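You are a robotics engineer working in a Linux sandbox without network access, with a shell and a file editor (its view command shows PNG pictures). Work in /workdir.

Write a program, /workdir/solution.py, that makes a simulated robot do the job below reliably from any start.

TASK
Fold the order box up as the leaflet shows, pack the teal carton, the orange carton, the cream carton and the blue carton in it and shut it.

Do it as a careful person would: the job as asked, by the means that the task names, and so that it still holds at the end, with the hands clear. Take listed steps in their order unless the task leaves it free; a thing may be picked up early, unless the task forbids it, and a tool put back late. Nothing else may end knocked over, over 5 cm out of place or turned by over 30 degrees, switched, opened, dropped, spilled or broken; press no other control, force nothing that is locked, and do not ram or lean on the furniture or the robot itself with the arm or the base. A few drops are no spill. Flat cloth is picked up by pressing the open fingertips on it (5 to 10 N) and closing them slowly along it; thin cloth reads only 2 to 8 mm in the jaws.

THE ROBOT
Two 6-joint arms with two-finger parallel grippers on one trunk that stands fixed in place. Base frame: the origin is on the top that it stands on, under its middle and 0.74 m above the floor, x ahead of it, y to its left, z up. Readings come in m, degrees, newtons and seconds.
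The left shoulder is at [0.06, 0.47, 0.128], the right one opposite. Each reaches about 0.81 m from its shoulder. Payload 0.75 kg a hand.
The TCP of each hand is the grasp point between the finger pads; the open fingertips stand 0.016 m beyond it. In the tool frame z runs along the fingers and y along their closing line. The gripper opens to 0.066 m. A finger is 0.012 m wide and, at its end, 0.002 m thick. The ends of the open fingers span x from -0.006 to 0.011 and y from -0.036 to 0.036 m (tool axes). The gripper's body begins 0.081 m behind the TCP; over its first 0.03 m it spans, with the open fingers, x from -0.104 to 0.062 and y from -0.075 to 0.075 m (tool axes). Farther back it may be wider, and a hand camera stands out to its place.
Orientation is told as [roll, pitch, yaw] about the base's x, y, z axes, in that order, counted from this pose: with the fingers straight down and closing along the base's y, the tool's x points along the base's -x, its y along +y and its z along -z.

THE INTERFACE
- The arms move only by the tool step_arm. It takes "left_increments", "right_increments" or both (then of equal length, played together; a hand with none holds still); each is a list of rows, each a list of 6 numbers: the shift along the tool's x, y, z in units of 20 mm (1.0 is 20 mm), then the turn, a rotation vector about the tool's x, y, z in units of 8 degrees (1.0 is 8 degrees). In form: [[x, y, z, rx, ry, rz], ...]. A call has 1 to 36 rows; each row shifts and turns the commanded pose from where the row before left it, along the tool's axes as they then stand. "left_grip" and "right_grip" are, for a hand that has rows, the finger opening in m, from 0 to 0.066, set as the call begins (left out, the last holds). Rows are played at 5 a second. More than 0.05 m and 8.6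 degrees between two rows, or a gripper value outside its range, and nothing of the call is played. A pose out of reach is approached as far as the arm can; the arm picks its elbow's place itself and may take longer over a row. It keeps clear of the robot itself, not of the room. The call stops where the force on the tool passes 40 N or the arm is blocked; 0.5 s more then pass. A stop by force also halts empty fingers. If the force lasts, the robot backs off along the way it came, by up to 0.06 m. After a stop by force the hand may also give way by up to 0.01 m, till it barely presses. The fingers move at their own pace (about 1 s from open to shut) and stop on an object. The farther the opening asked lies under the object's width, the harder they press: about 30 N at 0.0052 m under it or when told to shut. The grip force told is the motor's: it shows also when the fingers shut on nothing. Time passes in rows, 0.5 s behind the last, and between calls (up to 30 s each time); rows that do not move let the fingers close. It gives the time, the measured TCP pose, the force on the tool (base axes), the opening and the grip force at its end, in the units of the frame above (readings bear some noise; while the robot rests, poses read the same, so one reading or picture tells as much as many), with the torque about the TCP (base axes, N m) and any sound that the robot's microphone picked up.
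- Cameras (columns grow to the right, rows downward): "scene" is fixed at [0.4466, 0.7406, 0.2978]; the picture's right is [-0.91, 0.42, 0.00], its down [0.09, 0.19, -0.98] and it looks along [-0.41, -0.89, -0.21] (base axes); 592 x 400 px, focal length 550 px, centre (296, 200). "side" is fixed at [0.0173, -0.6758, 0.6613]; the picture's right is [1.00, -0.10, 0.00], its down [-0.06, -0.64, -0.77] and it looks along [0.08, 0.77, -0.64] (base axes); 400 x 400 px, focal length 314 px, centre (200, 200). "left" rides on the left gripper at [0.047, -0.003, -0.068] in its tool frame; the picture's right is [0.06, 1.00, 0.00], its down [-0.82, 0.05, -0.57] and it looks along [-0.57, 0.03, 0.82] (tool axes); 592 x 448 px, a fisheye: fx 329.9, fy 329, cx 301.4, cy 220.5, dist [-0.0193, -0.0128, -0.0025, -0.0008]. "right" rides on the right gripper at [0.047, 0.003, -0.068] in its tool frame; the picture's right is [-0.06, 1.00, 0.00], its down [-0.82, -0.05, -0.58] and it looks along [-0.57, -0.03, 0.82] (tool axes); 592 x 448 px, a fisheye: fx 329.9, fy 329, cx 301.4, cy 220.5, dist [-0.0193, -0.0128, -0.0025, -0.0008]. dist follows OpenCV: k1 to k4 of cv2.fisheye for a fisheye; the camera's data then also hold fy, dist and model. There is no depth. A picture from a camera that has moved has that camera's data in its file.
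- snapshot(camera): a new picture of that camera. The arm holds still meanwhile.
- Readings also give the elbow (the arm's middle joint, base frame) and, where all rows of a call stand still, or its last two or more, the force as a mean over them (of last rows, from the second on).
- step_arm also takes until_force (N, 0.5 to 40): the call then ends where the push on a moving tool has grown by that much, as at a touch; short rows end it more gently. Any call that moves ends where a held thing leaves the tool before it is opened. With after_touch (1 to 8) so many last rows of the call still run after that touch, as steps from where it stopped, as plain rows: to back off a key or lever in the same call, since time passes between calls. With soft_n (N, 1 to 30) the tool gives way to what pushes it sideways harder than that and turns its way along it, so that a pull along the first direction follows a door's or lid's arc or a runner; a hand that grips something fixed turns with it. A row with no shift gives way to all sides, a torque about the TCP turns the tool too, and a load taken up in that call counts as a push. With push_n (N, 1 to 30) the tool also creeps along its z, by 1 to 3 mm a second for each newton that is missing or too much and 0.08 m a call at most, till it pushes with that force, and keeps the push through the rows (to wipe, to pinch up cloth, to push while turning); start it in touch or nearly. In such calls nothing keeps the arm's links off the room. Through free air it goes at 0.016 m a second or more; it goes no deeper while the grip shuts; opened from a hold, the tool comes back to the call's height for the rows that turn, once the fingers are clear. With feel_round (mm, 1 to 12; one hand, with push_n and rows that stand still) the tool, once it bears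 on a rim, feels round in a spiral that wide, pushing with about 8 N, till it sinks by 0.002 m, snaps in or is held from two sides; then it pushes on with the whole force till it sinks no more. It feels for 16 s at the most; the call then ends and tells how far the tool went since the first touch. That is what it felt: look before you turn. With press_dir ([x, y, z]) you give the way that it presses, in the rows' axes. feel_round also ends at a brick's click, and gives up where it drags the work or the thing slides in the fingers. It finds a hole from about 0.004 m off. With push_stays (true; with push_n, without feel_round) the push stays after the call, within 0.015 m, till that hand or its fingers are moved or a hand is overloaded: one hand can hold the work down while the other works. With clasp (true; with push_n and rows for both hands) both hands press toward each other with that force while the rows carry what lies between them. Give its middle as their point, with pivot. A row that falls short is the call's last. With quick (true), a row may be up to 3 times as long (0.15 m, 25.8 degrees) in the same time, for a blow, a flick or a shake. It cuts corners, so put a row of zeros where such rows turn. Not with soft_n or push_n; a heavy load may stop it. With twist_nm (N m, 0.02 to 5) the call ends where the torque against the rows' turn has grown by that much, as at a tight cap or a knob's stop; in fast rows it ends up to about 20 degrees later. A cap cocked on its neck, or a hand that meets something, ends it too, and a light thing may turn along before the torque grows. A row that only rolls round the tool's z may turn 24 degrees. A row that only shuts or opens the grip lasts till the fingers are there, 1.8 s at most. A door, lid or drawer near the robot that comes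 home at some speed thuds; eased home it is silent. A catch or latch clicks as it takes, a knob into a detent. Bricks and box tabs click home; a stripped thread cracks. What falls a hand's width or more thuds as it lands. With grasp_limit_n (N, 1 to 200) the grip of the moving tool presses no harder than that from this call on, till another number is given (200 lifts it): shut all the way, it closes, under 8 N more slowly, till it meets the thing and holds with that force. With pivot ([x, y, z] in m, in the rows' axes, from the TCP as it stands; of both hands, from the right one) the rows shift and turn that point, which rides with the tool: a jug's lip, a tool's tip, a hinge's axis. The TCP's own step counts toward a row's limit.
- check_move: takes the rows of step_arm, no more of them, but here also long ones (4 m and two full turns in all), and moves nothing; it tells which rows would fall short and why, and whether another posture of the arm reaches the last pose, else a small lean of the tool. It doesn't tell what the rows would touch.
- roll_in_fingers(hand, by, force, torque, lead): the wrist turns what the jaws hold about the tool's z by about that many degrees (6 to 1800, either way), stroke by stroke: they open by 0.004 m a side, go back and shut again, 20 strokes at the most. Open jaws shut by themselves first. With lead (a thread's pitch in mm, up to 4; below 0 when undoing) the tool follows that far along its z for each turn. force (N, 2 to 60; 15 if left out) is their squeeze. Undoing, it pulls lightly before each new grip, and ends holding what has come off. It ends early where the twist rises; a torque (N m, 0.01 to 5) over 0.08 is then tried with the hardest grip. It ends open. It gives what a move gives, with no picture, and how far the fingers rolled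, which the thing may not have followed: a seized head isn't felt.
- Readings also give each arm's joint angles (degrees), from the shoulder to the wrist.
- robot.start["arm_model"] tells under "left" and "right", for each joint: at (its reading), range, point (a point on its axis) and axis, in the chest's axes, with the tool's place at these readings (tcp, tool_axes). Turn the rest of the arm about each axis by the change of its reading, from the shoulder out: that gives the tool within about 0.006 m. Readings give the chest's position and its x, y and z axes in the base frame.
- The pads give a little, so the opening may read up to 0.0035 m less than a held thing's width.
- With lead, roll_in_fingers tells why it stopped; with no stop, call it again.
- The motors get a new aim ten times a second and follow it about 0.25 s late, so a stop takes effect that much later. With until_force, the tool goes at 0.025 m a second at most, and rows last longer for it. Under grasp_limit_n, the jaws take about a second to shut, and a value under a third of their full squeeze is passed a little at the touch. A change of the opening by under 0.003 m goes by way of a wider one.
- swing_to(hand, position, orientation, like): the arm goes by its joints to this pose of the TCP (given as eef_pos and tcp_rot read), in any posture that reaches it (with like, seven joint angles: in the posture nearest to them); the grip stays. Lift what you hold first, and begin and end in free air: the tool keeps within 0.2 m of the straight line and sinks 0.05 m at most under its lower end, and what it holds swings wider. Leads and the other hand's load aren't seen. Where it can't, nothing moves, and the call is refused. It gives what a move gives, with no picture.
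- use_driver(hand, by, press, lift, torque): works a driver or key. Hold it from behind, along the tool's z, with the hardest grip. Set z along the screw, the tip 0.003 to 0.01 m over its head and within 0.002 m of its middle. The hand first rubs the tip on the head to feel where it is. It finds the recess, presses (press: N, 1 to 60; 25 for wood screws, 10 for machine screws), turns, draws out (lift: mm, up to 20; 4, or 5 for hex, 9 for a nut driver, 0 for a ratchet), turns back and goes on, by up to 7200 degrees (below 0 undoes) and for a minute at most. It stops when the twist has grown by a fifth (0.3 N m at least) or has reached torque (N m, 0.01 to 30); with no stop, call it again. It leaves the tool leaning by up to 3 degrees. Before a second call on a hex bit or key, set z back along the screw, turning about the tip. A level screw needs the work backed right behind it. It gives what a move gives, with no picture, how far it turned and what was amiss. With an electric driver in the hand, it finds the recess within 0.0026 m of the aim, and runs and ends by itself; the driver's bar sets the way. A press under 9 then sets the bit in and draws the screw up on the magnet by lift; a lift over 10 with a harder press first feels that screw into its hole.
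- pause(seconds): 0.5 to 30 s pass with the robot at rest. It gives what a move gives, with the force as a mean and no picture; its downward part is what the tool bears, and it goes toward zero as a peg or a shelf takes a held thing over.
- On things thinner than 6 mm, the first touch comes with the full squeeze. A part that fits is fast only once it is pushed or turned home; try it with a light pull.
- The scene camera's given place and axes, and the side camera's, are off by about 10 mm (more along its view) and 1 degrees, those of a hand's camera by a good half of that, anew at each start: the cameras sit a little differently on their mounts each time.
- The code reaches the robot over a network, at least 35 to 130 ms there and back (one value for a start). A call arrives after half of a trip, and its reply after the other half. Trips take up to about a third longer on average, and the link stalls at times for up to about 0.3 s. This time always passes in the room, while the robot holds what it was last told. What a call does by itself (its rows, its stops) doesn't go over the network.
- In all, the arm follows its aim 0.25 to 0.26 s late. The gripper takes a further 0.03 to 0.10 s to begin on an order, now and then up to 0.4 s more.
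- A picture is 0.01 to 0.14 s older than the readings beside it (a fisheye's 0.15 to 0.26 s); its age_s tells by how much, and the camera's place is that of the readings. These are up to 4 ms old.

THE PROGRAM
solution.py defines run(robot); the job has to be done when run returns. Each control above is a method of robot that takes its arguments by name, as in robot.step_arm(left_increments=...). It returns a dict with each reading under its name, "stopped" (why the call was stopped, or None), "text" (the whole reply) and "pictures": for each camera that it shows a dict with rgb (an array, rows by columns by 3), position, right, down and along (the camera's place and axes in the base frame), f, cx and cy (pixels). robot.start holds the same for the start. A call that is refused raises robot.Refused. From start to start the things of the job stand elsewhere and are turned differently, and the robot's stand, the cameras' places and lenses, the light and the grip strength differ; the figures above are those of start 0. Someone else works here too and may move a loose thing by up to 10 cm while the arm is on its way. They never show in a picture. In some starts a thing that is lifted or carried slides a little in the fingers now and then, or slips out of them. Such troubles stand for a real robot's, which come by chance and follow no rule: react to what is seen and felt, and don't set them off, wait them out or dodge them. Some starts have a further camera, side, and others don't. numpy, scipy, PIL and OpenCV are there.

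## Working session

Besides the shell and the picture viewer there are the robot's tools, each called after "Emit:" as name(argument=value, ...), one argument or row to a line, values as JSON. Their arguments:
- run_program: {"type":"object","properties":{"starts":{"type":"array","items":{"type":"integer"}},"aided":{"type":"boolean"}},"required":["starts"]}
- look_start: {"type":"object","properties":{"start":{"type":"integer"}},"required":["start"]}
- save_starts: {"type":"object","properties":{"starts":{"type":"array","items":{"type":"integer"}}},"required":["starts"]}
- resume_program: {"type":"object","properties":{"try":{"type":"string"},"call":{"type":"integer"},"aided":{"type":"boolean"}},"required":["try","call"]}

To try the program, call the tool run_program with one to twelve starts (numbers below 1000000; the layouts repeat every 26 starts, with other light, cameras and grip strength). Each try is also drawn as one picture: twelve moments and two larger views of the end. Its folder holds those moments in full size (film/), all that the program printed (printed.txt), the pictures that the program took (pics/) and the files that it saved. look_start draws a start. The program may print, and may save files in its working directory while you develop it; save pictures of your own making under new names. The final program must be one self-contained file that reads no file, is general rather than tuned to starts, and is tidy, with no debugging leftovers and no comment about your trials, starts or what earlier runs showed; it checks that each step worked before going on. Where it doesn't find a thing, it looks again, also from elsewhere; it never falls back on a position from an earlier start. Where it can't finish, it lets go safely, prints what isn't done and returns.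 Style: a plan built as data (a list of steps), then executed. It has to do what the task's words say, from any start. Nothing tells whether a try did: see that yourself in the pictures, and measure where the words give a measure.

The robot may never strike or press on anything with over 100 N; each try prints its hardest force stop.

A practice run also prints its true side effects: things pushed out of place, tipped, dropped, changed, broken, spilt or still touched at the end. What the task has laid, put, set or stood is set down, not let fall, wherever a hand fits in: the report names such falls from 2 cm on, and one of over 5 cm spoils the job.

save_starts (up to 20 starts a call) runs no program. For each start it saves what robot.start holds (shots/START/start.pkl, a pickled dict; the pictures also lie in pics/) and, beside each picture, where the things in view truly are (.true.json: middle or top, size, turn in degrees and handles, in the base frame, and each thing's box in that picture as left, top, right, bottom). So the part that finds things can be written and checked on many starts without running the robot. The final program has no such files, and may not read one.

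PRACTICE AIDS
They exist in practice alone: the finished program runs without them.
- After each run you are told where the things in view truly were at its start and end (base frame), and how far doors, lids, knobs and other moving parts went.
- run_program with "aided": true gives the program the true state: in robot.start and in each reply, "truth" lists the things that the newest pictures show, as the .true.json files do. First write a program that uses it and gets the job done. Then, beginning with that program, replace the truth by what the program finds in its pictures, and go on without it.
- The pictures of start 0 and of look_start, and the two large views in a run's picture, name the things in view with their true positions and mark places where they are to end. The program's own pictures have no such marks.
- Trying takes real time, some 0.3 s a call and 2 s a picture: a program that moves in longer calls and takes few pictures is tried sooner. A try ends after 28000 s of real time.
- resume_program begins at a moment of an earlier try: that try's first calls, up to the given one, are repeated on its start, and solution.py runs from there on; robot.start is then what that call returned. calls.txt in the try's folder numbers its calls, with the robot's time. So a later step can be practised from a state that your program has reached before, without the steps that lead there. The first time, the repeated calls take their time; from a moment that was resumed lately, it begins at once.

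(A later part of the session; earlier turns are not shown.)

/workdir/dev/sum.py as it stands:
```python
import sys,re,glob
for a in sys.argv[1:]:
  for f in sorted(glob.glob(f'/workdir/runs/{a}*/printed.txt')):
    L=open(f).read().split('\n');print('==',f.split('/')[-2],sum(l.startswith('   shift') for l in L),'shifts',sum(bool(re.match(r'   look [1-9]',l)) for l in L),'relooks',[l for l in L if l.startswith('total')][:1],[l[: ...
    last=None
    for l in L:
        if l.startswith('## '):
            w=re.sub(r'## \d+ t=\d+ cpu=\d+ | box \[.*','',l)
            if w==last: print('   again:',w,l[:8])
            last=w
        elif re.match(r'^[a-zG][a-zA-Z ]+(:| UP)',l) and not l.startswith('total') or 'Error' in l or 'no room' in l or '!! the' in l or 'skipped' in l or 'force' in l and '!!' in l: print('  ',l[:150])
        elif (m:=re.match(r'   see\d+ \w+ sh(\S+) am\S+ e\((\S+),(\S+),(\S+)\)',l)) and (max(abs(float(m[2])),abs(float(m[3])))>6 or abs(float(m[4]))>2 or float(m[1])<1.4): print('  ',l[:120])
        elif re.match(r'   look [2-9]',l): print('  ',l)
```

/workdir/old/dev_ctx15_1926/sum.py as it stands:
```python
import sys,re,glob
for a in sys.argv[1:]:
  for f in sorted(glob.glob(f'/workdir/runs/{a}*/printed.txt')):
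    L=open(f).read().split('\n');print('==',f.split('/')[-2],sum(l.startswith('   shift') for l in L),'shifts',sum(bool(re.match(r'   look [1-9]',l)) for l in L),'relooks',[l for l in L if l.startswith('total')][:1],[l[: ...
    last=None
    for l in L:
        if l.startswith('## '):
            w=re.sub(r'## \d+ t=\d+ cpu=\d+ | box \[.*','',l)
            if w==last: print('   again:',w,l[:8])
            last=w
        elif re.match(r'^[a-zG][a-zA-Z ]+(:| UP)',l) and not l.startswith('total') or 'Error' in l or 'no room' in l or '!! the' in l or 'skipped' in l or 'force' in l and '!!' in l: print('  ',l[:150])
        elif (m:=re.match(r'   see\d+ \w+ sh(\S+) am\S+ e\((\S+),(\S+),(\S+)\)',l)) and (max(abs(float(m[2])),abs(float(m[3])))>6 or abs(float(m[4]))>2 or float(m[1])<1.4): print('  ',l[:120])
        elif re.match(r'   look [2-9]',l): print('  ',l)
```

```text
truly, parts that move: order box left side turns from 90 (shut) to 0 (open) degrees: 0 at the start, 0 to 153.8 on the way, 89.3 at the end; order box left front ear turns from 90 (shut) to 0 (open) degrees: -0 at the start, -56.1 to 155.8 on the way, 89.5 at the end; order box left back ear turns from 90 (shut) to 0 (open) degrees: 0 at the start, -56 to 152 on the way, 89.4 at the end; order box right lid wing turns from 90 (shut) to 0 (open) degrees: 0 at the start, 0 to 155.9 on the way, 92.1 at the end; order box right back ear turns from 90 (shut) to 0 (open) degrees: 0 at the start, -61.7 to 154.6 on the way, 89.4 at the end; order box right side turns from 90 (shut) to 0 (open) degrees: 0 at the start, 0 to 155.6 on the way, 89.3 at the end; order box front wall turns from 90 (shut) to 0 (open) degrees: -0 at the start, -0.1 to 90.7 on the way, 89 at the end; order box wall top turns from 90 (shut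) to 0 (open) degrees: -0 at the start, -0 to 76.7 on the way, 62.6 at the end
                                                                                                                                                                                                                                                                                                                                                                                                                                                                                                                                                                                                                                                                                                                                                                                                                                                                                                                                                                                                                                                                                                                                                                                                                                                                                                                                                                                                                                                                                                                                                                                                                                                                                                                                                                                                                                                                                                                                                                                                                                                                                                                                                                                                                                                                                                                                                                                                                 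                                                                                                                                                                                 .

start 23: the program ran to its end; ended at 899 s after 551 calls; force stops 0; side effects: none; picture: runs/060_start23/film.png
truly, at the start (base frame, m): order box middle [0.147, -0.063, 0.002], turned 94.0 degrees; teal carton middle [0.179, 0.157, 0.014], turned 94.0 degrees; order box inside top [0.145, -0.063, 0.003], turned 94.0 degrees; orange carton middle [0.178, 0.237, 0.013], turned 88.0 degrees; cream carton middle [0.086, 0.156, 0.013], turned 88.0 degrees; blue carton middle [0.085, 0.236, 0.014], turned 94.0 degrees; order box inner wall middle [0.297, -0.053, 0.002], turned to -0.0 degrees (shut 90.0, open 0.0); order box wall top middle [0.27, -0.055, 0.002], turned to -0.0 degrees (shut 90.0, open 0.0); order box right front ear middle [0.236, 0.064, 0.002], turned to -0.0 degrees (shut 90.0, open 0.0); order box front wall middle [0.242, -0.057, 0.002], turned to -0.0 degrees (shut 90.0, open 0.0); order box right side middle [0.139, 0.058, 0.002], turned to 0.0 degrees (shut 90.0, open 0.0); order box left front ear middle [0.252, -0.177, 0.002], turned to -0.0 degrees (shut 90.0, open 0.0); order box left side middle [0.155, -0.183, 0.002], turned to 0.0 degrees (shut 90.0, open 0.0); picking tray middle [0.131, 0.197, 0.006], turned 91.0 degrees; order box right back ear middle [0.044, 0.051, 0.002], turned to 0.0 degrees (shut 90.0, open 0.0); order box back wall middle [0.051, -0.069, 0.002], turned to -0.0 degrees (shut 90.0, open 0.0)
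truly, at the end (base frame, m): order box middle [0.221, -0.04, 0.002], turned -149.0 degrees; teal carton middle [0.24, -0.001, 0.013], turned 120.0 degrees; order box inside top [0.222, -0.042, 0.003], turned -149.0 degrees; orange carton middle [0.177, -0.038, 0.012], turned -60.0 degrees; cream carton middle [0.209, -0.093, 0.012], turned 121.0 degrees; blue carton middle [0.272, -0.056, 0.013], turned 120.0 degrees; picking tray middle [0.131, 0.197, 0.006], turned 91.0 degrees; order box right back ear middle [0.196, -0.135, 0.025], turned to 89.4 degrees (shut 90.0, open 0.0); order box back wall middle [0.258, -0.103, 0.026], turned to 87.5 degrees (shut 90.0, open 0.0); order box right lid wing middle [0.145, -0.091, 0.03], turned to 94.7 degrees (shut 90.0, open 0.0); order box right side middle [0.138, -0.09, 0.026], turned to 90.4 degrees (shut 90.0, open 0.0); order box left back ear middle [0.315, -0.064, 0.025], turned to 89.4 degrees (shut 90.0, open 0.0); order box lid middle [0.224, -0.047, 0.048], turned to 94.1 degrees (shut 90.0, open 0.0); order box left front ear middle [0.243, 0.053, 0.025], turned to 89.6 degrees (shut 90.0, open 0.0); order box wall top middle [0.186, 0.018, 0.05], turned to 87.1 degrees (shut 90.0, open 0.0); order box front wall middle [0.184, 0.021, 0.026], turned to 89.4 degrees (shut 90.0, open 0.0)
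truly, parts that move: order box inner wall turns from 90 (shut) to 0 (open) degrees: -0 at the start, -0 to 132.6 on the way, 92.1 at the end; order box wall top turns from 90 (shut) to 0 (open) degrees: -0 at the start, -0 to 89.6 on the way, 87.1 at the end; order box right front ear turns from 90 (shut) to 0 (open) degrees: -0 at the start, -59.9 to 153.5 on the way, 89.6 at the end; order box front wall turns from 90 (shut) to 0 (open) degrees: -0 at the start, -0.1 to 90.6 on the way, 89.4 at the end; order box right side turns from 90 (shut) to 0 (open) degrees: 0 at the start, 0 to 155 on the way, 90.4 at the end; order box left front ear turns from 90 (shut) to 0 (open) degrees: -0 at the start, -58.5 to 154.8 on the way, 89.6 at the end; order box left side turns from 90 (shut) to 0 (open) degrees: 0 at the start, 0 to 154.5 on the way, 90.1 at the end; order box right back ear turns from 90 (shut) to 0 (open) degrees: 0 at the start, -59.9 to 155.1 on the way, 89.4 at the end
                                                                                                                                                                                                                                                                                                                                                                                                                                                                                                                                                                                                                                                                                                                                                                                                                                                                                                                                                                                                                                                                                                                                                                                                                                                                                                                                                                                                                                                     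                                                                                                                                                                                                                                                                                                                                                                                                                                                                                                                                                                                                                                                                                                                                                                                                                                                                                                                                                                                                                                                                                                                                             .

start 24: the program ran to its end; ended at 1022 s after 674 calls; force stops 1, the hardest at 40 N; side effects: none; picture: runs/060_start24/film.png
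truly, at the start (base frame, m): order box middle [0.165, 0.116, 0.002], turned -100.0 degrees; teal carton middle [0.073, -0.147, 0.014], turned -93.0 degrees; order box inside top [0.167, 0.116, 0.003], turned -100.0 degrees; orange carton middle [0.064, -0.226, 0.013], turned -99.0 degrees; cream carton middle [0.165, -0.157, 0.013], turned -99.0 degrees; blue carton middle [0.156, -0.237, 0.014], turned -93.0 degrees; order box left back ear middle [0.28, 0.218, 0.002], turned to 0.0 degrees (shut 90.0, open 0.0); order box left lid wing middle [0.37, 0.191, 0.002], turned to 0.0 degrees (shut 90.0, open 0.0); order box left side middle [0.186, 0.235, 0.002], turned to 0.0 degrees (shut 90.0, open 0.0); order box left front ear middle [0.09, 0.252, 0.002], turned to -0.0 degrees (shut 90.0, open 0.0); order box lid middle [0.348, 0.084, 0.002], turned to 0.0 degrees (shut 90.0, open 0.0); order box back wall middle [0.259, 0.099, 0.002], turned to -0.0 degrees (shut 90.0, open 0.0)
truly, at the end (base frame, m): order box middle [0.287, 0.019, 0.002], turned 30.0 degrees; teal carton middle [0.267, -0.02, 0.013], turned -59.0 degrees; order box inside top [0.286, 0.021, 0.003], turned 30.0 degrees; orange carton middle [0.33, 0.017, 0.012], turned -60.0 degrees; cream carton middle [0.165, -0.157, 0.013], turned -99.0 degrees; blue carton middle [0.156, -0.237, 0.014], turned -93.0 degrees; order box lid flap middle [0.192, 0.183, 0.153], turned to 57.9 degrees (shut 90.0, open 0.0); order box right lid wing middle [0.296, 0.186, 0.098], turned to 91.5 degrees (shut 90.0, open 0.0); order box lid middle [0.211, 0.15, 0.084], turned to 7.5 degrees (shut 90.0, open 0.0); picking tray middle [0.116, -0.192, 0.006], turned -96.0 degrees; order box right back ear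 middle [0.313, 0.114, 0.026], turned to 88.9 degrees (shut 90.0, open 0.0); order box left lid wing middle [0.137, 0.093, 0.098], turned to 89.1 degrees (shut 90.0, open 0.0); order box back wall middle [0.242, 0.097, 0.018], turned to 41.5 degrees (shut 90.0, open 0.0); order box left front ear middle [0.263, -0.074, 0.026], turned to 89.6 degrees (shut 90.0, open 0.0); order box right side middle [0.371, 0.068, 0.026], turned to 89.0 degrees (shut 90.0, open 0.0); order box wall top middle [0.321, -0.04, 0.05], turned to 86.5 degrees (shut 90.0, open 0.0)
truly, parts that move: order box left back ear turns from 90 (shut) to 0 (open) degrees: 0 at the start, -46.1 to 154.3 on the way, 86.6 at the end; order box left lid wing turns from 90 (shut) to 0 (open) degrees: 0 at the start, 0 to 151.8 on the way, 89.1 at the end; order box left side turns from 90 (shut) to 0 (open) degrees: 0 at the start, 0 to 151.1 on the way, 88.9 at the end; order box left front ear turns from 90 (shut) to 0 (open) degrees: -0 at the start, -46.2 to 158.2 on the way, 89.6 at the end; order box lid turns from 90 (shut) to 0 (open) degrees: 0 at the start, -0.9 to 21.4 on the way, 7.5 at the end; order box back wall turns from 90 (shut) to 0 (open) degrees: -0 at the start, -0.7 to 90.5 on the way, 41.5 at the end; order box front wall turns from 90 (shut) to 0 (open) degrees: -0 at the start, -0.2 to 91.4 on the way, 89.4 at the end; order box wall top turns from 90 (shut) to 0 (open) degrees: -0 at the start, -0 to 88.3 on the way, 86.5 at the end
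                                                                                                                                                                                                                                                                                                                                                                                                                                                                                                                                                                                                                                                                                                                                                                                                                                                                                                                                                                                                                                                                                                                                                                                                                                                                                                                                                                                                                                                                                                                                                                                                                                                                                                                                                                                                                                                                                                                                                                                                                                                                                                                                                                                                                                                                                                                                                                                                                                                                                                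                                                                                                  .

start 25: the program ran to its end; ended at 978 s after 581 calls; force stops 0; side effects: none; picture: runs/060_start25/film.png
truly, at the start (base frame, m): order box middle [0.182, -0.095, 0.002], turned 103.0 degrees; teal carton middle [0.178, 0.147, 0.014], turned 84.0 degrees; order box inside top [0.181, -0.095, 0.003], turned 103.0 degrees; orange carton middle [0.19, 0.226, 0.013], turned 78.0 degrees; cream carton middle [0.086, 0.161, 0.013], turned 78.0 degrees; blue carton middle [0.098, 0.24, 0.014], turned 84.0 degrees; order box left front ear middle [0.304, -0.19, 0.002], turned to -0.0 degrees (shut 90.0, open 0.0); order box left side middle [0.21, -0.212, 0.002], turned to 0.0 degrees (shut 90.0, open 0.0); picking tray middle [0.137, 0.194, 0.006], turned 81.0 degrees; order box left back ear middle [0.117, -0.234, 0.002], turned to 0.0 degrees (shut 90.0, open 0.0)
truly, at the end (base frame, m): order box middle [0.204, -0.085, 0.002], turned -164.0 degrees; teal carton middle [0.231, -0.051, 0.013], turned 107.0 degrees; order box inside top [0.205, -0.086, 0.003], turned -164.0 degrees; orange carton middle [0.162, -0.073, 0.012], turned -73.0 degrees; cream carton middle [0.18, -0.134, 0.012], turned 106.0 degrees; blue carton middle [0.25, -0.111, 0.013], turned 106.0 degrees; order box back wall middle [0.225, -0.154, 0.026], turned to 87.9 degrees (shut 90.0, open 0.0); order box right back ear middle [0.157, -0.17, 0.025], turned to 89.5 degrees (shut 90.0, open 0.0); order box left back ear middle [0.291, -0.13, 0.026], turned to 89.4 degrees (shut 90.0, open 0.0); picking tray middle [0.137, 0.194, 0.006], turned 81.0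 degrees; order box lid middle [0.206, -0.091, 0.047], turned to 93.9 degrees (shut 90.0, open 0.0); order box right lid wing middle [0.118, -0.114, 0.029], turned to 93.4 degrees (shut 90.0, open 0.0); order box right side middle [0.112, -0.112, 0.026], turned to 91.0 degrees (shut 90.0, open 0.0); order box left lid wing middle [0.293, -0.063, 0.029], turned to 91.8 degrees (shut 90.0, open 0.0); order box left side middle [0.297, -0.057, 0.026], turned to 89.5 degrees (shut 90.0, open 0.0); order box wall top middle [0.185, -0.019, 0.05], turned to 88.4 degrees (shut 90.0, open 0.0)
truly, parts that move: order box left front ear turns from 90 (shut) to 0 (open) degrees: -0 at the start, -40.4 to 158 on the way, 89.6 at the end; order box left side turns from 90 (shut) to 0 (open) degrees: 0 at the start, 0 to 149.6 on the way, 89.5 at the end; order box left back ear turns from 90 (shut) to 0 (open) degrees: 0 at the start, -40.3 to 154.3 on the way, 89.4 at the end; order box back wall turns from 90 (shut) to 0 (open) degrees: -0 at the start, -0.8 to 90.5 on the way, 87.9 at the end; order box left lid wing turns from 90 (shut) to 0 (open) degrees: 0 at the start, 0 to 155.6 on the way, 91.8 at the end; order box front wall turns from 90 (shut) to 0 (open) degrees: -0 at the start, -0.1 to 90.6 on the way, 89.4 at the end; order box wall top turns from 90 (shut) to 0 (open) degrees: -0 at the start, -0 to 90.2 on the way, 88.4 at the end; order box right front ear turns from 90 (shut) to 0 (open) degrees: -0 at the start, -68.7 to 153.6 on the way, 89.6 at the end
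                                                                                                                                                                                                                                                                                                                                                                                                                                                                                                                                                                                                                                                                                                                                                                                                                                                                                                                                                                                                                                                                                                                                                                                                                                                                                                                                                                                                                                                                                                                                                                                                                                                                                                                                                                                                                                                                                                                                                                                                                                                                                                                                                                                                                                                                                                                                                                                                                                                                                                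                                                                                                  .

start 26: the program ran to its end; ended at 914 s after 560 calls; force stops 0; side effects: none; picture: runs/060_start26/film.png
truly, at the start (base frame, m): order box middle [0.152, -0.13, 0.002], turned 92.0 degrees; teal carton middle [0.178, 0.16, 0.014], turned 96.0 degrees; order box inside top [0.15, -0.13, 0.003], turned 92.0 degrees; orange carton middle [0.174, 0.24, 0.013], turned 90.0 degrees; cream carton middle [0.085, 0.155, 0.013], turned 90.0 degrees; blue carton middle [0.081, 0.235, 0.014], turned 96.0 degrees; order box right front ear middle [0.245, -0.005, 0.002], turned to -0.0 degrees (shut 90.0, open 0.0); order box inner wall middle [0.302, -0.124, 0.002], turned to -0.0 degrees (shut 90.0, open 0.0); order box wall top middle [0.275, -0.125, 0.002], turned to -0.0 degrees (shut 90.0, open 0.0); order box front wall middle [0.248, -0.126, 0.002], turned to -0.0 degrees (shut 90.0, open 0.0); order box right side middle [0.147, -0.009, 0.002], turned to 0.0 degrees (shut 90.0, open 0.0); order box left front ear middle [0.254, -0.246, 0.002], turned to -0.0 degrees (shut 90.0, open 0.0); picking tray middle [0.128, 0.198, 0.006], turned 93.0 degrees; order box right back ear middle [0.052, -0.013, 0.002], turned to 0.0 degrees (shut 90.0, open 0.0); order box left side middle [0.157, -0.25, 0.002], turned to 0.0 degrees (shut 90.0, open 0.0); order box back wall middle [0.056, -0.134, 0.002], turned to -0.0 degrees (shut 90.0, open 0.0)
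truly, at the end (base frame, m): order box middle [0.218, -0.042, 0.002], turned -148.0 degrees; teal carton middle [0.237, -0.002, 0.013], turned 121.0 degrees; order box inside top [0.219, -0.044, 0.003], turned -148.0 degrees; orange carton middle [0.175, -0.041, 0.012], turned 121.0 degrees; cream carton middle [0.208, -0.096, 0.012], turned 121.0 degrees; blue carton middle [0.271, -0.055, 0.013], turned 121.0 degrees; picking tray middle [0.128, 0.198, 0.006], turned 93.0 degrees; order box right back ear middle [0.195, -0.137, 0.025], turned to 89.4 degrees (shut 90.0, open 0.0); order box back wall middle [0.256, -0.104, 0.026], turned to 87.5 degrees (shut 90.0, open 0.0); order box right lid wing middle [0.143, -0.094, 0.03], turned to 93.5 degrees (shut 90.0, open 0.0); order box right side middle [0.136, -0.093, 0.026], turned to 90.0 degrees (shut 90.0, open 0.0); order box left back ear middle [0.313, -0.064, 0.025], turned to 89.4 degrees (shut 90.0, open 0.0); order box lid middle [0.222, -0.049, 0.048], turned to 93.8 degrees (shut 90.0, open 0.0); order box left front ear middle [0.24, 0.051, 0.026], turned to 89.6 degrees (shut 90.0, open 0.0); order box wall top middle [0.182, 0.016, 0.05], turned to 89.2 degrees (shut 90.0, open 0.0); order box front wall middle [0.181, 0.019, 0.026], turned to 89.4 degrees (shut 90.0, open 0.0)
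truly, parts that move: order box right front ear turns from 90 (shut) to 0 (open) degrees: -0 at the start, -62.4 to 154.3 on the way, 89.6 at the end; order box inner wall turns from 90 (shut) to 0 (open) degrees: -0 at the start, -0.1 to 135.3 on the way, 89.9 at the end; order box wall top turns from 90 (shut) to 0 (open) degrees: -0 at the start, -0 to 91.5 on the way, 89.2 at the end; order box front wall turns from 90 (shut) to 0 (open) degrees: -0 at the start, -0.2 to 90.6 on the way, 89.4 at the end; order box right side turns from 90 (shut) to 0 (open) degrees: 0 at the start, 0 to 155.8 on the way, 90 at the end; order box left front ear turns from 90 (shut) to 0 (open) degrees: -0 at the start, -54.2 to 153.6 on the way, 89.6 at the end; order box right back ear turns from 90 (shut) to 0 (open) degrees: 0 at the start, -62.4 to 152 on the way, 89.4 at the end; order box left side turns from 90 (shut) to 0 (open) degrees: 0 at the start, 0 to 153.3 on the way, 90 at the end
                                                                                                                                                                                                                                                                                                                                                                                                                                                                                                                                                                                                                                                                                                                                                                                                                                                                                                                                                                                                                                                                                                                                                                                                                                                                                                                                                                                                                                                       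                                                                                                                                                                                                                                                                                                                                                                                                                                                                                                                                                                                                                                                                                                                                                                                                                                                                                                                                                                                                                                                                                                                                           .
```

```bash
cd /workdir; python3 dev/sum.py 060 2>&1 | cut -c1-220
```

```text
== 060_start14 2 shifts 1 relooks ['total 66 flsu:20 '] ['## 492 t=821 cpu=200 END box [']
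== 060_start15 8 shifts 16 relooks ['total 86 flsu:5 '] ['## 754 t=1222 cpu=226 END box ']
   again: crease the back wall ## 349 t
   again: crease the back wall ## 395 t
   again: fold the left wing up ## 493 t
   again: fold the left wing up ## 535 t
   again: fold the right wing up ## 607 t
   again: fold the right wing up ## 651 t
   again: fold the right wing up ## 694 t
   again: fold the right wing up ## 744 t
   GAVE UP it does not work
== 060_start16 6 shifts 0 relooks ['total 555 '] ['## 550 t=907 cpu=138 END box [']
   pack the teal carton: the teal carton is not where it was
   again: pack the teal carton ## 459 t
== 060_start17 8 shifts 4 relooks ['total 132 flsu:12 '] ['## 679 t=1109 cpu=159 END box ']
   pack the cream carton: the cream carton is not where it was
   pack the cream carton: the cream carton is not to be seen
   again: pack the cream carton ## 531 t
   pack the cream carton: the cream carton is not to be seen
   again: pack the cream carton ## 562 t
   pack the cream carton: the fingers have missed the cream carton
   again: pack the cream carton ## 591 t
   again: pack the cream carton ## 620 t
== 060_start19 7 shifts 5 relooks ['total 183 '] ['## 628 t=1008 cpu=182 END box ']
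      !! the robot refuses: it found no way there; nothing moved
   fold the left wing up: the right arm finds no free way
   fold the left wing up: the right arm finds no free way
   again: fold the left wing up ## 393 t
   again: fold the left wing up ## 430 t
   pack the orange carton: the orange carton is not where it was
   pack the orange carton: the fingers have missed the orange carton
   again: pack the orange carton ## 538 t
   again: pack the orange carton ## 556 t
== 060_start20 7 shifts 4 relooks ['total 133 flsu:10 '] ['## 558 t=929 cpu=143 END box [']
== 060_start21 5 shifts 3 relooks ['total 125 flsu:20 '] ['## 533 t=873 cpu=140 END box [']
      no room at [200. -40.   0.] 130.0
== 060_start22 5 shifts 8 relooks ['total 524 '] ['## 653 t=1076 cpu=201 END box ']
   turn the right back ear in: a move was cut short: out of reach
   turn the right back ear in: a move was cut short: out of reach
   again: turn the right back ear in ## 186 t
   again: turn the right back ear in ## 214 t
     !! 323 ['stopped in row 13 (right hand): the force on the tool passed its limit at 40 N (the readings are from after the stop); the commanded pose i
   roll the inner wall into its slots: a move was cut short: stopped in row 13 (right hand): the force on the tool passed its limit at 40 N (the readings
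   pack the teal carton: the teal carton is not where it was
   again: pack the teal carton ## 513 t
   pack the blue carton: the right arm did not arrive: stopped (right hand): the held thing left the tool; the commanded pose is now the measured one
   pack the blue carton: a move was cut short: stopped in row 3 (right hand): the held thing left the tool; the commanded pose is now the measured one
   again: pack the blue carton ## 586 t
   again: pack the blue carton ## 619 t
== 060_start23 6 shifts 1 relooks ['total 129 flsu:20 '] ['## 551 t=899 cpu=139 END box [']
   pack the teal carton: the teal carton is not where it was
   again: pack the teal carton ## 464 t
== 060_start24 9 shifts 7 relooks ['total 117 flsu:10 '] ['## 674 t=1022 cpu=201 END box ']
     !! 224 ['stopped in row 2 (right hand): the force on the tool passed its limit at 40 N (the readings are from after the stop); the commanded pose is
   roll the inner wall into its slots: a move was cut short: stopped in row 2 (right hand): the force on the tool passed its limit at 40 N (the readings 
   again: roll the inner wall into its slots ## 299 t
   pack the cream carton: the cream carton is not where it was
   pack the cream carton: the cream carton is not where it was
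   again: pack the cream carton ## 540 t
   pack the cream carton: there is no room for the hands
   again: pack the cream carton ## 551 t
   pack the cream carton: there is no room for the hands
   again: pack the cream carton ## 562 t
   pack the cream carton: the cream carton is not where it was
   again: pack the cream carton ## 593 t
   pack the cream carton: there is no room for the hands
   again: pack the cream carton ## 620 t
   pack the cream carton: there is no room for the hands
   again: pack the cream carton ## 642 t
   pack the cream carton: there is no room for the hands
   again: pack the cream carton ## 664 t
   GAVE UP it does not work
== 060_start25 10 shifts 1 relooks ['total 129 flsu:18 '] ['## 581 t=978 cpu=135 END box [']
   pack the teal carton: the teal carton is not where it was
   again: pack the teal carton ## 493 t
== 060_start26 6 shifts 4 relooks ['total 159 '] ['## 559 t=914 cpu=136 END box [']
      !! the robot refuses: it found no way there; nothing moved
```

```bash
cd /workdir; for s in 24 17; do echo == $s; awk '/raise the lid/{f=1} f' runs/060_start$s/printed.txt | grep -E "carton|GAVE|use room|shift" | cut -c1-190 | head -70; done
```

```text
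== 24
   shift [315. -72.] 11 -> [320. -60.] 20 1
   use room 20 r c0 [-96 -20  28] z[-0.  0. -1.] x[0. 1. 0.] q5 59
   use room 20 r c0 [-37 -24  12] z[ 0.  0. -1.] x[-0.  1.  0.] q5 60
   carton teal [0.073, -0.147, 0.014] -93.0 0 e [-1.69 -1.36 -1.36] 1 in box [-267.71    3.94    2.64] 68
   use room 20 r c0 [-268    4   42] z[ 0.  0. -1.] x[-0.4 -0.9  0. ] q5 56
   carton teal [0.073, -0.147, 0.014] -93.0 0 e [-1.52 -0.78 -1.49] -1 in box [-267.24    3.56    2.51] 67
   carton teal [0.301, -0.094, 0.013] -70.0 0 e [-0.1  -0.36 -0.72] 0 in box [-36.62 -23.69   2.28] 90
## 473 t=789 cpu=180 pack the teal carton box [0.327, -0.06, 0.002] 20.0 t0 lbe=87 llw=89? ls=90 lfe=90 l=8 bw=42 fw=89 wt=87 iw=92 rbe=89? rs=89? rlw=92? lf=58 rfe=90
   use room 20 r c0 [-37 -24  12] z[ 0.  0. -1.] x[-0.  1.  0.] q5 60
   carton orange [0.064, -0.226, 0.013] -99.0 0 e [-0.5  -1.   -1.47] -1 in box [-304.48  -67.57    2.53] 61
   use room 20 r c0 [-304  -68   42] z[ 0.  0. -1.] x[-0.5 -0.9  0. ] q5 54
   carton orange [0.064, -0.226, 0.013] -99.0 0 e [-1.14 -0.76 -1.7 ] -1 in box [-303.96  -67.12    2.3 ] 61
   carton orange [0.369, -0.07, 0.012] -70.0 0 e [-0.3   0.84 -0.8 ] 0 in box [ 37.59 -23.44   2.2 ] 91
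## 491 t=813 cpu=182 pack the orange carton box [0.327, -0.06, 0.002] 20.0 t0 lbe=87? llw=89? ls=90? lfe=90 l=8 bw=42 fw=89 wt=87 iw=92 rbe=89 rs=89 rlw=92? lf=58 rfe=90
   use room 20 r c0 [-37 -24  12] z[ 0.  0. -1.] x[-0.  1.  0.] q5 60
   carton cream [0.165, -0.157, 0.013] -99.0 0 e [-332.52 -355.2    -1.01] 59 in box [-337.2   424.79    2.99] -60
   use room 20 l c3 [-337  425   42] z[-0.1  0.2 -1. ] x[ 0.5 -0.8 -0.2] q5 58
   carton cream [0.165, -0.157, 0.013] -99.0 0 e [-151.84   40.74   -1.03] -82 in box [-76.13  76.57   2.97] -20
pack the cream carton: the cream carton is not where it was
## 517 t=840 cpu=186 pack the cream carton box [0.327, -0.06, 0.002] 20.0 t0 lbe=87 llw=89 ls=90 lfe=90 l=8 bw=42 fw=89? wt=87 iw=92? rbe=89? rs=89? rlw=92 lf=58 rfe=90?
   use room 20 r c0 [-37 -24  12] z[ 0.  0. -1.] x[-0.  1.  0.] q5 60
   carton cream [0.165, -0.157, 0.013] -99.0 0 e [-475.5  -327.19   -0.97] -61 in box [-241.26  537.86    3.03] 0
   use room 7 l c6 [-253  538   42] z[ 0.  0. -1.] x[-1. -0.  0.] q5 55
   carton cream [0.165, -0.157, 0.013] -99.0 0 e [-150.99   45.06   -1.01] -3 in box [-72.92  73.59   2.99] 58
pack the cream carton: the cream carton is not where it was
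## 540 t=865 cpu=188 pack the cream carton box [0.327, -0.06, 0.002] 20.0 t0 lbe=87 llw=89 ls=90 lfe=90 l=8 bw=42 fw=89? wt=87 iw=92? rbe=89? rs=89? rlw=92 lf=58 rfe=90?
   use room 20 r c0 [-37 -24  12] z[ 0.  0. -1.] x[-0.  1.  0.] q5 60
   carton cream [0.165, -0.157, 0.013] -99.0 0 e [-469.31 -327.13   -0.91] 37 in box [-243.79  532.26    3.09] 98
pack the cream carton: there is no room for the hands
## 551 t=875 cpu=189 pack the cream carton box [0.327, -0.06, 0.002] 20.0 t0 lbe=87 llw=89 ls=90 lfe=90 l=8 bw=42 fw=89? wt=87? iw=92? rbe=89 rs=89? rlw=92 lf=58 rfe=90?
   use room 20 r c0 [-37 -24  12] z[ 0.  0. -1.] x[-0.  1.  0.] q5 60
   carton cream [0.165, -0.157, 0.013] -99.0 0 e [-472.91 -329.93   -0.92] 37 in box [-244.2   536.25    3.08] 98
pack the cream carton: there is no room for the hands
## 562 t=885 cpu=190 pack the cream carton box [0.327, -0.06, 0.002] 20.0 t0 lbe=87 llw=89 ls=90 lfe=90 l=8 bw=42 fw=89? wt=87? iw=92? rbe=89 rs=89? rlw=92 lf=58 rfe=90?
   shift [322. -60.] 20 -> [320. -20.] 20 2
   use room 20 r c0 [-97 -20  28] z[ 0.  0. -1.] x[0. 1. 0.] q5 58
   use room 19 r c3 [-37 -24  12] z[ 0.   0.2 -1. ] x[-0.   1.   0.2] q5 53
   carton cream [0.165, -0.157, 0.013] -99.0 0 e [-472.42 -325.69   -0.96] -61 in box [-259.37  495.84    3.04] -179
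   use room 14 l c6 [-271  496   42] z[ 0.  0. -1.] x[1. 0. 0.] q5 55
   carton cream [0.165, -0.157, 0.013] -99.0 0 e [-494.36 -332.12   -0.16] 9 in box [-254.61  518.2     3.84] -109
pack the cream carton: the cream carton is not where it was
## 593 t=923 cpu=195 pack the cream carton box [0.328, -0.024, 0.002] 19.0 t0 lbe=87 llw=89 ls=90 lfe=90 l=8 bw=42 fw=89? wt=87 iw=93? rbe=89? rs=89? rlw=92 lf=58 rfe=90?
   shift [323. -25.] 19 -> [320. -20.] 40 2
   use room 20 r c0 [-97 -20  28] z[ 0.  0. -1.] x[0. 1. 0.] q5 60
   use room 17 r c3 [-37 -24  12] z[ 0.   0.2 -1. ] x[-0.   1.   0.2] q5 60
   carton cream [0.165, -0.157, 0.013] -99.0 0 e [-493.4  -331.68   -1.04] 9 in box [-58.38 568.77   2.96] -130
pack the cream carton: there is no room for the hands
## 620 t=956 cpu=198 pack the cream carton box [0.323, -0.017, 0.002] 40.0 t0 lbe=87 llw=89 ls=89 lfe=90 l=8 bw=42 fw=89? wt=87? iw=93? rbe=89 rs=89? rlw=92 lf=58 rfe=90?
   shift [319. -19.] 40 -> [280. -20.] 40 2
   use room 20 r c0 [-97 -20  28] z[ 0.  0. -1.] x[0. 1. 0.] q5 58
   use room 17 r c0 [-37 -24  12] z[ 0.  0. -1.] x[-0.  1.  0.] q5 62
   carton cream [0.165, -0.157, 0.013] -99.0 0 e [-469.3  -325.37   -0.9 ] 39 in box [-38.19 527.59   3.1 ] -101
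pack the cream carton: there is no room for the hands
## 642 t=982 cpu=200 pack the cream carton box [0.288, -0.02, 0.002] 40.0 t0 lbe=87 llw=89 ls=89 lfe=90 l=8 bw=42 fw=89? wt=87? iw=93? rbe=89 rs=89? rlw=92 lf=58 rfe=90?
   shift [284. -22.] 40 -> [280.  20.] 30 2
   use room 20 r c0 [-97 -20  28] z[ 0.  0. -1.] x[0. 1. 0.] q5 57
   use room 20 r c6 [-37 -24  12] z[ 0.   0.4 -0.9] x[-0.   0.9  0.4] q5 50
   carton cream [0.165, -0.157, 0.013] -99.0 0 e [-470.21 -328.     -0.91] 37 in box [-147.95  480.34    3.09] -93
pack the cream carton: there is no room for the hands
## 664 t=1007 cpu=201 pack the cream carton box [0.287, 0.019, 0.002] 30.0 t0 lbe=87 llw=89 ls=89 lfe=90 l=8 bw=42 fw=89? wt=86? iw=93? rbe=89 rs=89? rlw=92 lf=58 rfe=90?
GAVE UP it does not work
== 17
   use room 20 l c3 [-37 -24  12] z[ 0.   0.2 -1. ] x[-0.  -1.  -0.2] q5 50
   carton teal [0.176, 0.147, 0.014] 85.0 0 e [ 0.22 -0.32 -1.05] 0 in box [ -39.86 -184.13    2.95] -115
   use room 20 l c0 [ -40 -184   42] z[ 0.  0. -1.] x[-0.4 -0.9  0. ] q5 57
   carton teal [0.176, 0.147, 0.014] 85.0 0 e [-0.29  0.11 -1.43] 0 in box [ -39.25 -183.84    2.57] -115
   carton teal [0.23, -0.004, 0.013] 111.0 0 e [-0.53  1.2  -0.3 ] 0 in box [-37.34 -24.07   2.7 ] 91
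## 459 t=814 cpu=127 pack the teal carton box [0.203, -0.039, 0.002] -160.0 t0 wt=90 iw=90 rfe=90 fw=89 rs=89? lfe=90 ls=90 rbe=86? bw=43 lbe=87 llw=90? l=9 rlw=95? lf=66
   use room 20 l c3 [-37 -24  12] z[ 0.   0.2 -1. ] x[-0.  -1.  -0.2] q5 51
   carton orange [0.187, 0.226, 0.013] 79.0 0 e [ 0.19 -0.28 -1.49] 0 in box [ -77.49 -255.41    2.51] -121
   use room 20 l c0 [ -77 -255   42] z[ 0.  0. -1.] x[0.5 0.9 0. ] q5 54
   carton orange [0.187, 0.226, 0.013] 79.0 0 e [ 0.43 -0.24 -1.48] 0 in box [ -77.58 -255.64    2.52] -121
   carton orange [0.161, -0.031, 0.012] -70.0 0 e [-0.24 -1.22 -0.54] 0 in box [ 38.31 -21.85   2.46] 90
## 477 t=841 cpu=129 pack the orange carton box [0.203, -0.039, 0.002] -160.0 t0 wt=89 iw=90 rfe=90 fw=89 rs=89 lfe=90 ls=90? rbe=86 bw=43 lbe=87? llw=90? l=9 rlw=95? lf=66
   use room 20 l c3 [-37 -24  12] z[ 0.   0.2 -1. ] x[-0.  -1.  -0.2] q5 50
   carton cream [0.084, 0.159, 0.013] 79.0 0 e [-227.82  -68.68   -1.21] -57 in box [102.96   4.08   2.79] -178
   use room 11 r c9 [115   4  42] z[-0.2 -0.  -1. ] x[-1.  -0.   0.2] q5 55
   carton cream [0.084, 0.159, 0.013] 79.0 0 e [-293.54 -134.62   -1.04] 30 in box [80.4  94.41  2.96] -91
pack the cream carton: the cream carton is not where it was
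## 500 t=868 cpu=131 pack the cream carton box [0.203, -0.039, 0.002] -160.0 t0 wt=89 iw=90 rfe=90 fw=89 rs=89 lfe=90? ls=90? rbe=86 bw=43 lbe=87? llw=90? l=9 rlw=95 lf=66?
   use room 20 l c3 [-37 -24  12] z[ 0.   0.2 -1. ] x[-0.  -1.  -0.2] q5 51
pack the cream carton: the cream carton is not to be seen
## 531 t=902 cpu=138 pack the cream carton box [0.203, -0.039, 0.002] -160.0 t0 wt=89 iw=90? rfe=90? fw=89? rs=89 lfe=90? ls=90? rbe=86 bw=43 lbe=87 llw=90 l=9 rlw=95 lf=66
   use room 20 l c3 [-37 -24  12] z[ 0.   0.2 -1. ] x[-0.  -1.  -0.2] q5 51
pack the cream carton: the cream carton is not to be seen
## 562 t=938 cpu=146 pack the cream carton box [0.203, -0.039, 0.002] -160.0 t0 wt=89 iw=90? rfe=90? fw=89? rs=89 lfe=90? ls=90? rbe=86 bw=43 lbe=87 llw=90 l=9 rlw=95 lf=66
   shift [202. -40.] -160 -> [200. -40.] -180 2
   use room 20 l c1 [-96 -20  28] z[-0.   0.3 -1. ] x[-0.  -1.  -0.3] q5 49
   use room 20 l c3 [-37 -24  12] z[ 0.   0.2 -1. ] x[-0.  -1.  -0.2] q5 51
   carton cream [0.084, 0.159, 0.013] 79.0 0 e [ 1.37 -0.   -1.02] 0 in box [ 103.85 -209.      2.98] -103
   use room 19 l c3 [ 104 -209   42] z[ 0.   0.2 -1. ] x[-0.2 -1.  -0.2] q5 42
   carton cream [0.084, 0.159, 0.013] 79.0 0 e [ 1.83  0.34 -1.13] 0 in box [ 104.08 -209.53    2.87] -103
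pack the cream carton: the fingers have missed the cream carton
## 591 t=976 cpu=149 pack the cream carton box [0.198, -0.044, 0.002] -178.0 t0 wt=89 iw=90 rfe=90 fw=89 rs=89 lfe=90? ls=90? rbe=86? bw=43? lbe=87? llw=90 l=9 rlw=95 lf=66
   shift [198. -43.] -178 -> [200. -80.] -180 2
   use room 20 r c0 [-97 -20  28] z[ 0.  0. -1.] x[0. 1. 0.] q5 68
   use room 20 l c6 [-37 -24  12] z[ 0.   0.4 -0.9] x[-0.  -0.9 -0.4] q5 37
   carton cream [0.144, 0.181, 0.013] 79.0 0 e [-0.68  1.24 -1.22] 0 in box [  56.92 -260.98    2.78] -102
   use room 20 l c7 [  57 -261   42] z[ 0.1  0.4 -0.9] x[-0.2 -0.9 -0.4] q5 33
   carton cream [0.144, 0.181, 0.013] 79.0 0 e [-0.16  0.2  -0.96] 0 in box [  55.79 -261.27    3.04] -102
   carton cream [0.166, -0.12, 0.012] 91.0 0 e [ 0.71  0.67 -0.25] 0 in box [38.32 40.25  2.75] 90
## 620 t=1016 cpu=151 pack the cream carton box [0.203, -0.079, 0.002] -179.0 t0 wt=89 iw=90 rfe=90 fw=89 rs=89 lfe=90? ls=90? rbe=86 bw=43 lbe=87 llw=90? l=9 rlw=95 lf=66?
   use room 20 l c6 [-37 -24  12] z[ 0.   0.4 -0.9] x[-0.  -0.9 -0.4] q5 36
   carton blue [0.095, 0.239, 0.014] 85.0 0 e [-0.29  0.   -1.33] 0 in box [ 104.81 -318.5     2.67] -96
   use room 16 l c6 [ 105 -318   42] z[-0.  -0.4 -0.9] x[-0.1 -0.9  0.4] q5 48
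   carton blue [0.095, 0.239, 0.014] 85.0 0 e [ 0.79 -0.64 -1.47] 0 in box [ 104.06 -319.51    2.53] -95
   carton blue [0.239, -0.116, 0.013] -89.0 0 e [ 0.73 -1.38  0.11] 0 in box [-35.07  38.4    3.11] 91
## 639 t=1043 cpu=152 pack the blue carton box [0.203, -0.079, 0.002] -179.0 t0 wt=89 iw=90 rfe=90? fw=89 rs=89? lfe=90 ls=90 rbe=86 bw=43 lbe=87 llw=90 l=9 rlw=95? lf=66?
   use room 20 r c5 [  0 229  73] z[ 0.2 -0.6 -0.8] x[ 0.9  0.3 -0. ] q5 41 || l c5 [  0 -78  35] z[ 0.5  0.6 -0.6] x[ 0.8 -0.4  0.4] q5 59
```

```bash
cd /workdir; sed -n '/^class View/,/^def [a-z]/p' dev/p4_vision.py | head -110; cat dev/vlib.py
```

```text
class View:
    """A picture of a hand camera, with the readings of its arm."""

    def __init__(self, picture, arm, other):
        self.arm, self.q, self.way, self.width, self.pivot = arm, arm.q.copy(), arm.way.copy(), arm.width, arm.tip.p
        self.torque = arm.weight_torque(self.q)
        self.rgb = np.asarray(picture["rgb"]).astype(np.float32)
        self.focal, self.centre = np.array([picture["f"], picture["fy"]]), np.array([picture["cx"], picture["cy"]])
        self.dist = np.asarray(picture["dist"], float)
        self.grey = gaussian_filter(self.rgb.mean(axis=2), 0.6)
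        self.white = float(np.percentile(self.rgb.min(axis=2), 92))
        dark = gaussian_filter(self.rgb.max(axis=2), 1.0) < max(45.0, 0.36 * self.white)
        dark = cv2.morphologyEx(dark.astype(np.uint8), cv2.MORPH_OPEN, np.ones((15, 15), np.uint8))
        self.dark, self.hidden = cv2.dilate(dark, np.ones((11, 11), np.uint8)), self.hidden_by(other)
        self.light = np.where(self.hidden[..., None], np.nan, np.log(cv2.GaussianBlur(self.rgb, None, 0.7) + 12))

    def hidden_by(self, other):
        """Where the fingers, what they hold, the other arm and the lens's rim are in the picture."""
        mask, seen = np.ones(self.grey.shape, np.uint8), self.camera().inv()
        cv2.circle(mask, self.centre.astype(int).tolist(), 335, 0, -1)
        for arm in (self.arm, other):
            points = arm_points(arm, arm.q, arm.tip, arm.width)
            *fingers, body, load, forearm = np.split(points, np.cumsum([len(FINGER), len(FINGER), len(BODY), len(arm.load)]))
            ends = [arm.tip @ [[x, side * (arm.width / 2 + y), 0] for x in (-0.005, 0.005) for y in (0, 0.002)] for side in (1, -1)]
            for part in [*map(np.vstack, zip(fingers, ends)), load] + [body, forearm] * (arm is other):
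                part = seen @ part
                part = part[part[:, 2] > 0.3 * np.linalg.norm(part, axis=1)]
                if len(part):
                    cv2.fillConvexPoly(mask, cv2.convexHull(self.pixels(part).astype(np.int32)), 1)
        return cv2.dilate(mask, np.ones((7, 7), np.uint8))

    def camera(self, errors=None):
        arm = self.arm
        errors = arm.errors if errors is None else errors
        return arm.chain(self.q + arm.deviation(self.torque, self.way, errors))[0].shifted(errors[24:]) @ arm.mount(errors)

    def pixels(self, points):
        """Pixels of points in the camera's frame."""
        off = np.hypot(points[..., 0], points[..., 1]) + 1e-12
        angle = np.arctan2(off, points[..., 2])
        square, k = np.minimum(angle, 1.2) ** 2, self.dist
        radius = angle * (1 + square * (k[0] + square * (k[1] + square * (k[2] + square * k[3]))))
        return self.centre + self.focal * points[..., :2] * (radius / off)[..., None]

    def rays(self, pixels):
        lens = np.array([[self.focal[0], 0, self.centre[0]], [0, self.focal[1], self.centre[1]], [0, 0, 1]])
        flat = cv2.fisheye.undistortPoints(np.asarray(pixels, float).reshape(-1, 1, 2), lens, self.dist).reshape(-1, 2)
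        return np.c_[flat, np.ones(len(flat))]

    @staticmethod
    def sample(image, pixels, outside=np.nan, order=1):
        return map_coordinates(image, [pixels[..., 1], pixels[..., 0]], order=order, cval=outside)

    def from_above(self, grid):
        """Colours seen at the places of a grid in the base frame, and where there is a free view."""
        pixels = self.pixels(self.camera().inv() @ grid).astype(np.float32)
        colours = cv2.remap(self.rgb, pixels[..., 0], pixels[..., 1], cv2.INTER_LINEAR)
        return colours, self.sample(self.dark, pixels, outside=1, order=0) == 0

    def tint_at(self, grid):
        """Red and blue against green at the places of a grid in the base frame, and where they can be seen."""
        light = cv2.remap(self.light, self.pixels(self.camera().inv() @ grid).astype(np.float32), None, cv2.INTER_LINEAR,
                          borderValue=[np.nan] * 3)
        return np.nan_to_num(light[..., ::2] - light[..., 1:2]), np.isfinite(light[..., 0])

    def steps(self, pixels, ways):
        """By how much the light falls along lines through pixels, in each colour."""
        places = pixels[:, None] + ways[:, None] * np.arange(-REACH - 1, REACH + 2)[:, None]
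        if not len(places):
            return np.zeros((0, len(ACROSS), 3))
        light = cv2.remap(self.light, places.astype(np.float32), None, cv2.INTER_LINEAR, borderValue=[np.nan] * 3)
        return np.nan_to_num(light[:, :-2] - light[:, 2:])


def finger_corners(view, side):
import sys;sys.path.insert(0,'/workdir/dev')
from devlib import *
import re
from PIL import Image
NAMES={'front wall':'front','wall top':'top','inner wall':'inner','back wall':'back','lid flap':'flap'}
def files(run): return sorted(glob.glob(f'/workdir/runs/{run}/v[0-9]*.pkl'),key=lambda f:(f.split('/')[-2],int(re.search(r'v(\d+)\.pkl',f)[1])))
def mkarm(d):
    a=Arm.__new__(Arm);a.__dict__.update(d);return a
def loadv(f):
    d=pickle.load(open(f,'rb'));d['A']=mkarm(d['arm']);d['O']=mkarm(d['other']);d['f']=f.split('runs/')[1][:-4]
    T=d['truth'];off=d['off'] or Pose([0,0,0]);t=T.get('order box')
    if t: d['tbox']=off@on_table(*t['centre'][:2],t['yaw']);d['tilt']=t['tilt']
    ang=dict.fromkeys(PANELS,0.);d['stale']=set()
    for n,t in T.items():
        k=NAMES.get(n,n.replace('lid ',''))
        if k in PANELS and 'now' in t:
            ang[k]=t['now']
            if n not in d['fresh']: d['stale'].add(k)
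    ang['floor']=d['angles'].get('floor',0) and d.get('tilt',0)
    d['tang']=ang
    d['tcart']={n:off@Pose(np.subtract(T[n+' carton']['centre'],[0,0,CARTONS[n][2]/2]),rot_z(T[n+' carton']['yaw'])) for n in CARTONS if n+' carton' in T}
    if 'picking tray' in T: d['ttray']=off@on_table(*T['picking tray']['centre'][:2],T['picking tray']['yaw'])
    return d
def prep(d): return View(d['pic'],d['A'],d['O'])
def sheet(imgs,cols=3,out='/workdir/tmp/a.png'):
    while len(imgs)%cols: imgs.append(np.zeros_like(imgs[0]))
    Image.fromarray(np.vstack([np.hstack(imgs[i:i+cols]) for i in range(0,len(imgs),cols)])).save(out)
def label(img,t): cv2.putText(img,t,(4,img.shape[0]-8),0,.5,(255,255,0),1,cv2.LINE_AA);return img
def overlay(v,*things):
    img=v.rgb.copy();img[v.hidden>0]+=[30,0,0];img=img.clip(0,255).astype(np.uint8)
    for shape,x,c in things:
        for p in marks_in(v,v.camera(),shape,np.array(x,float),[])[0]: cv2.circle(img,tuple((p*16).astype(int).tolist()),12,c,-1,cv2.LINE_AA,4)
    return img
def looks(run):
    G=collections.OrderedDict()
    for f in files(run):
        d=loadv(f)
        if 'loose' in d: G.setdefault((f.split('/')[-2],d['group']),[]).append(d)
    return list(G.values())
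def st(p): return [*p.p,p.yaw,0]
```

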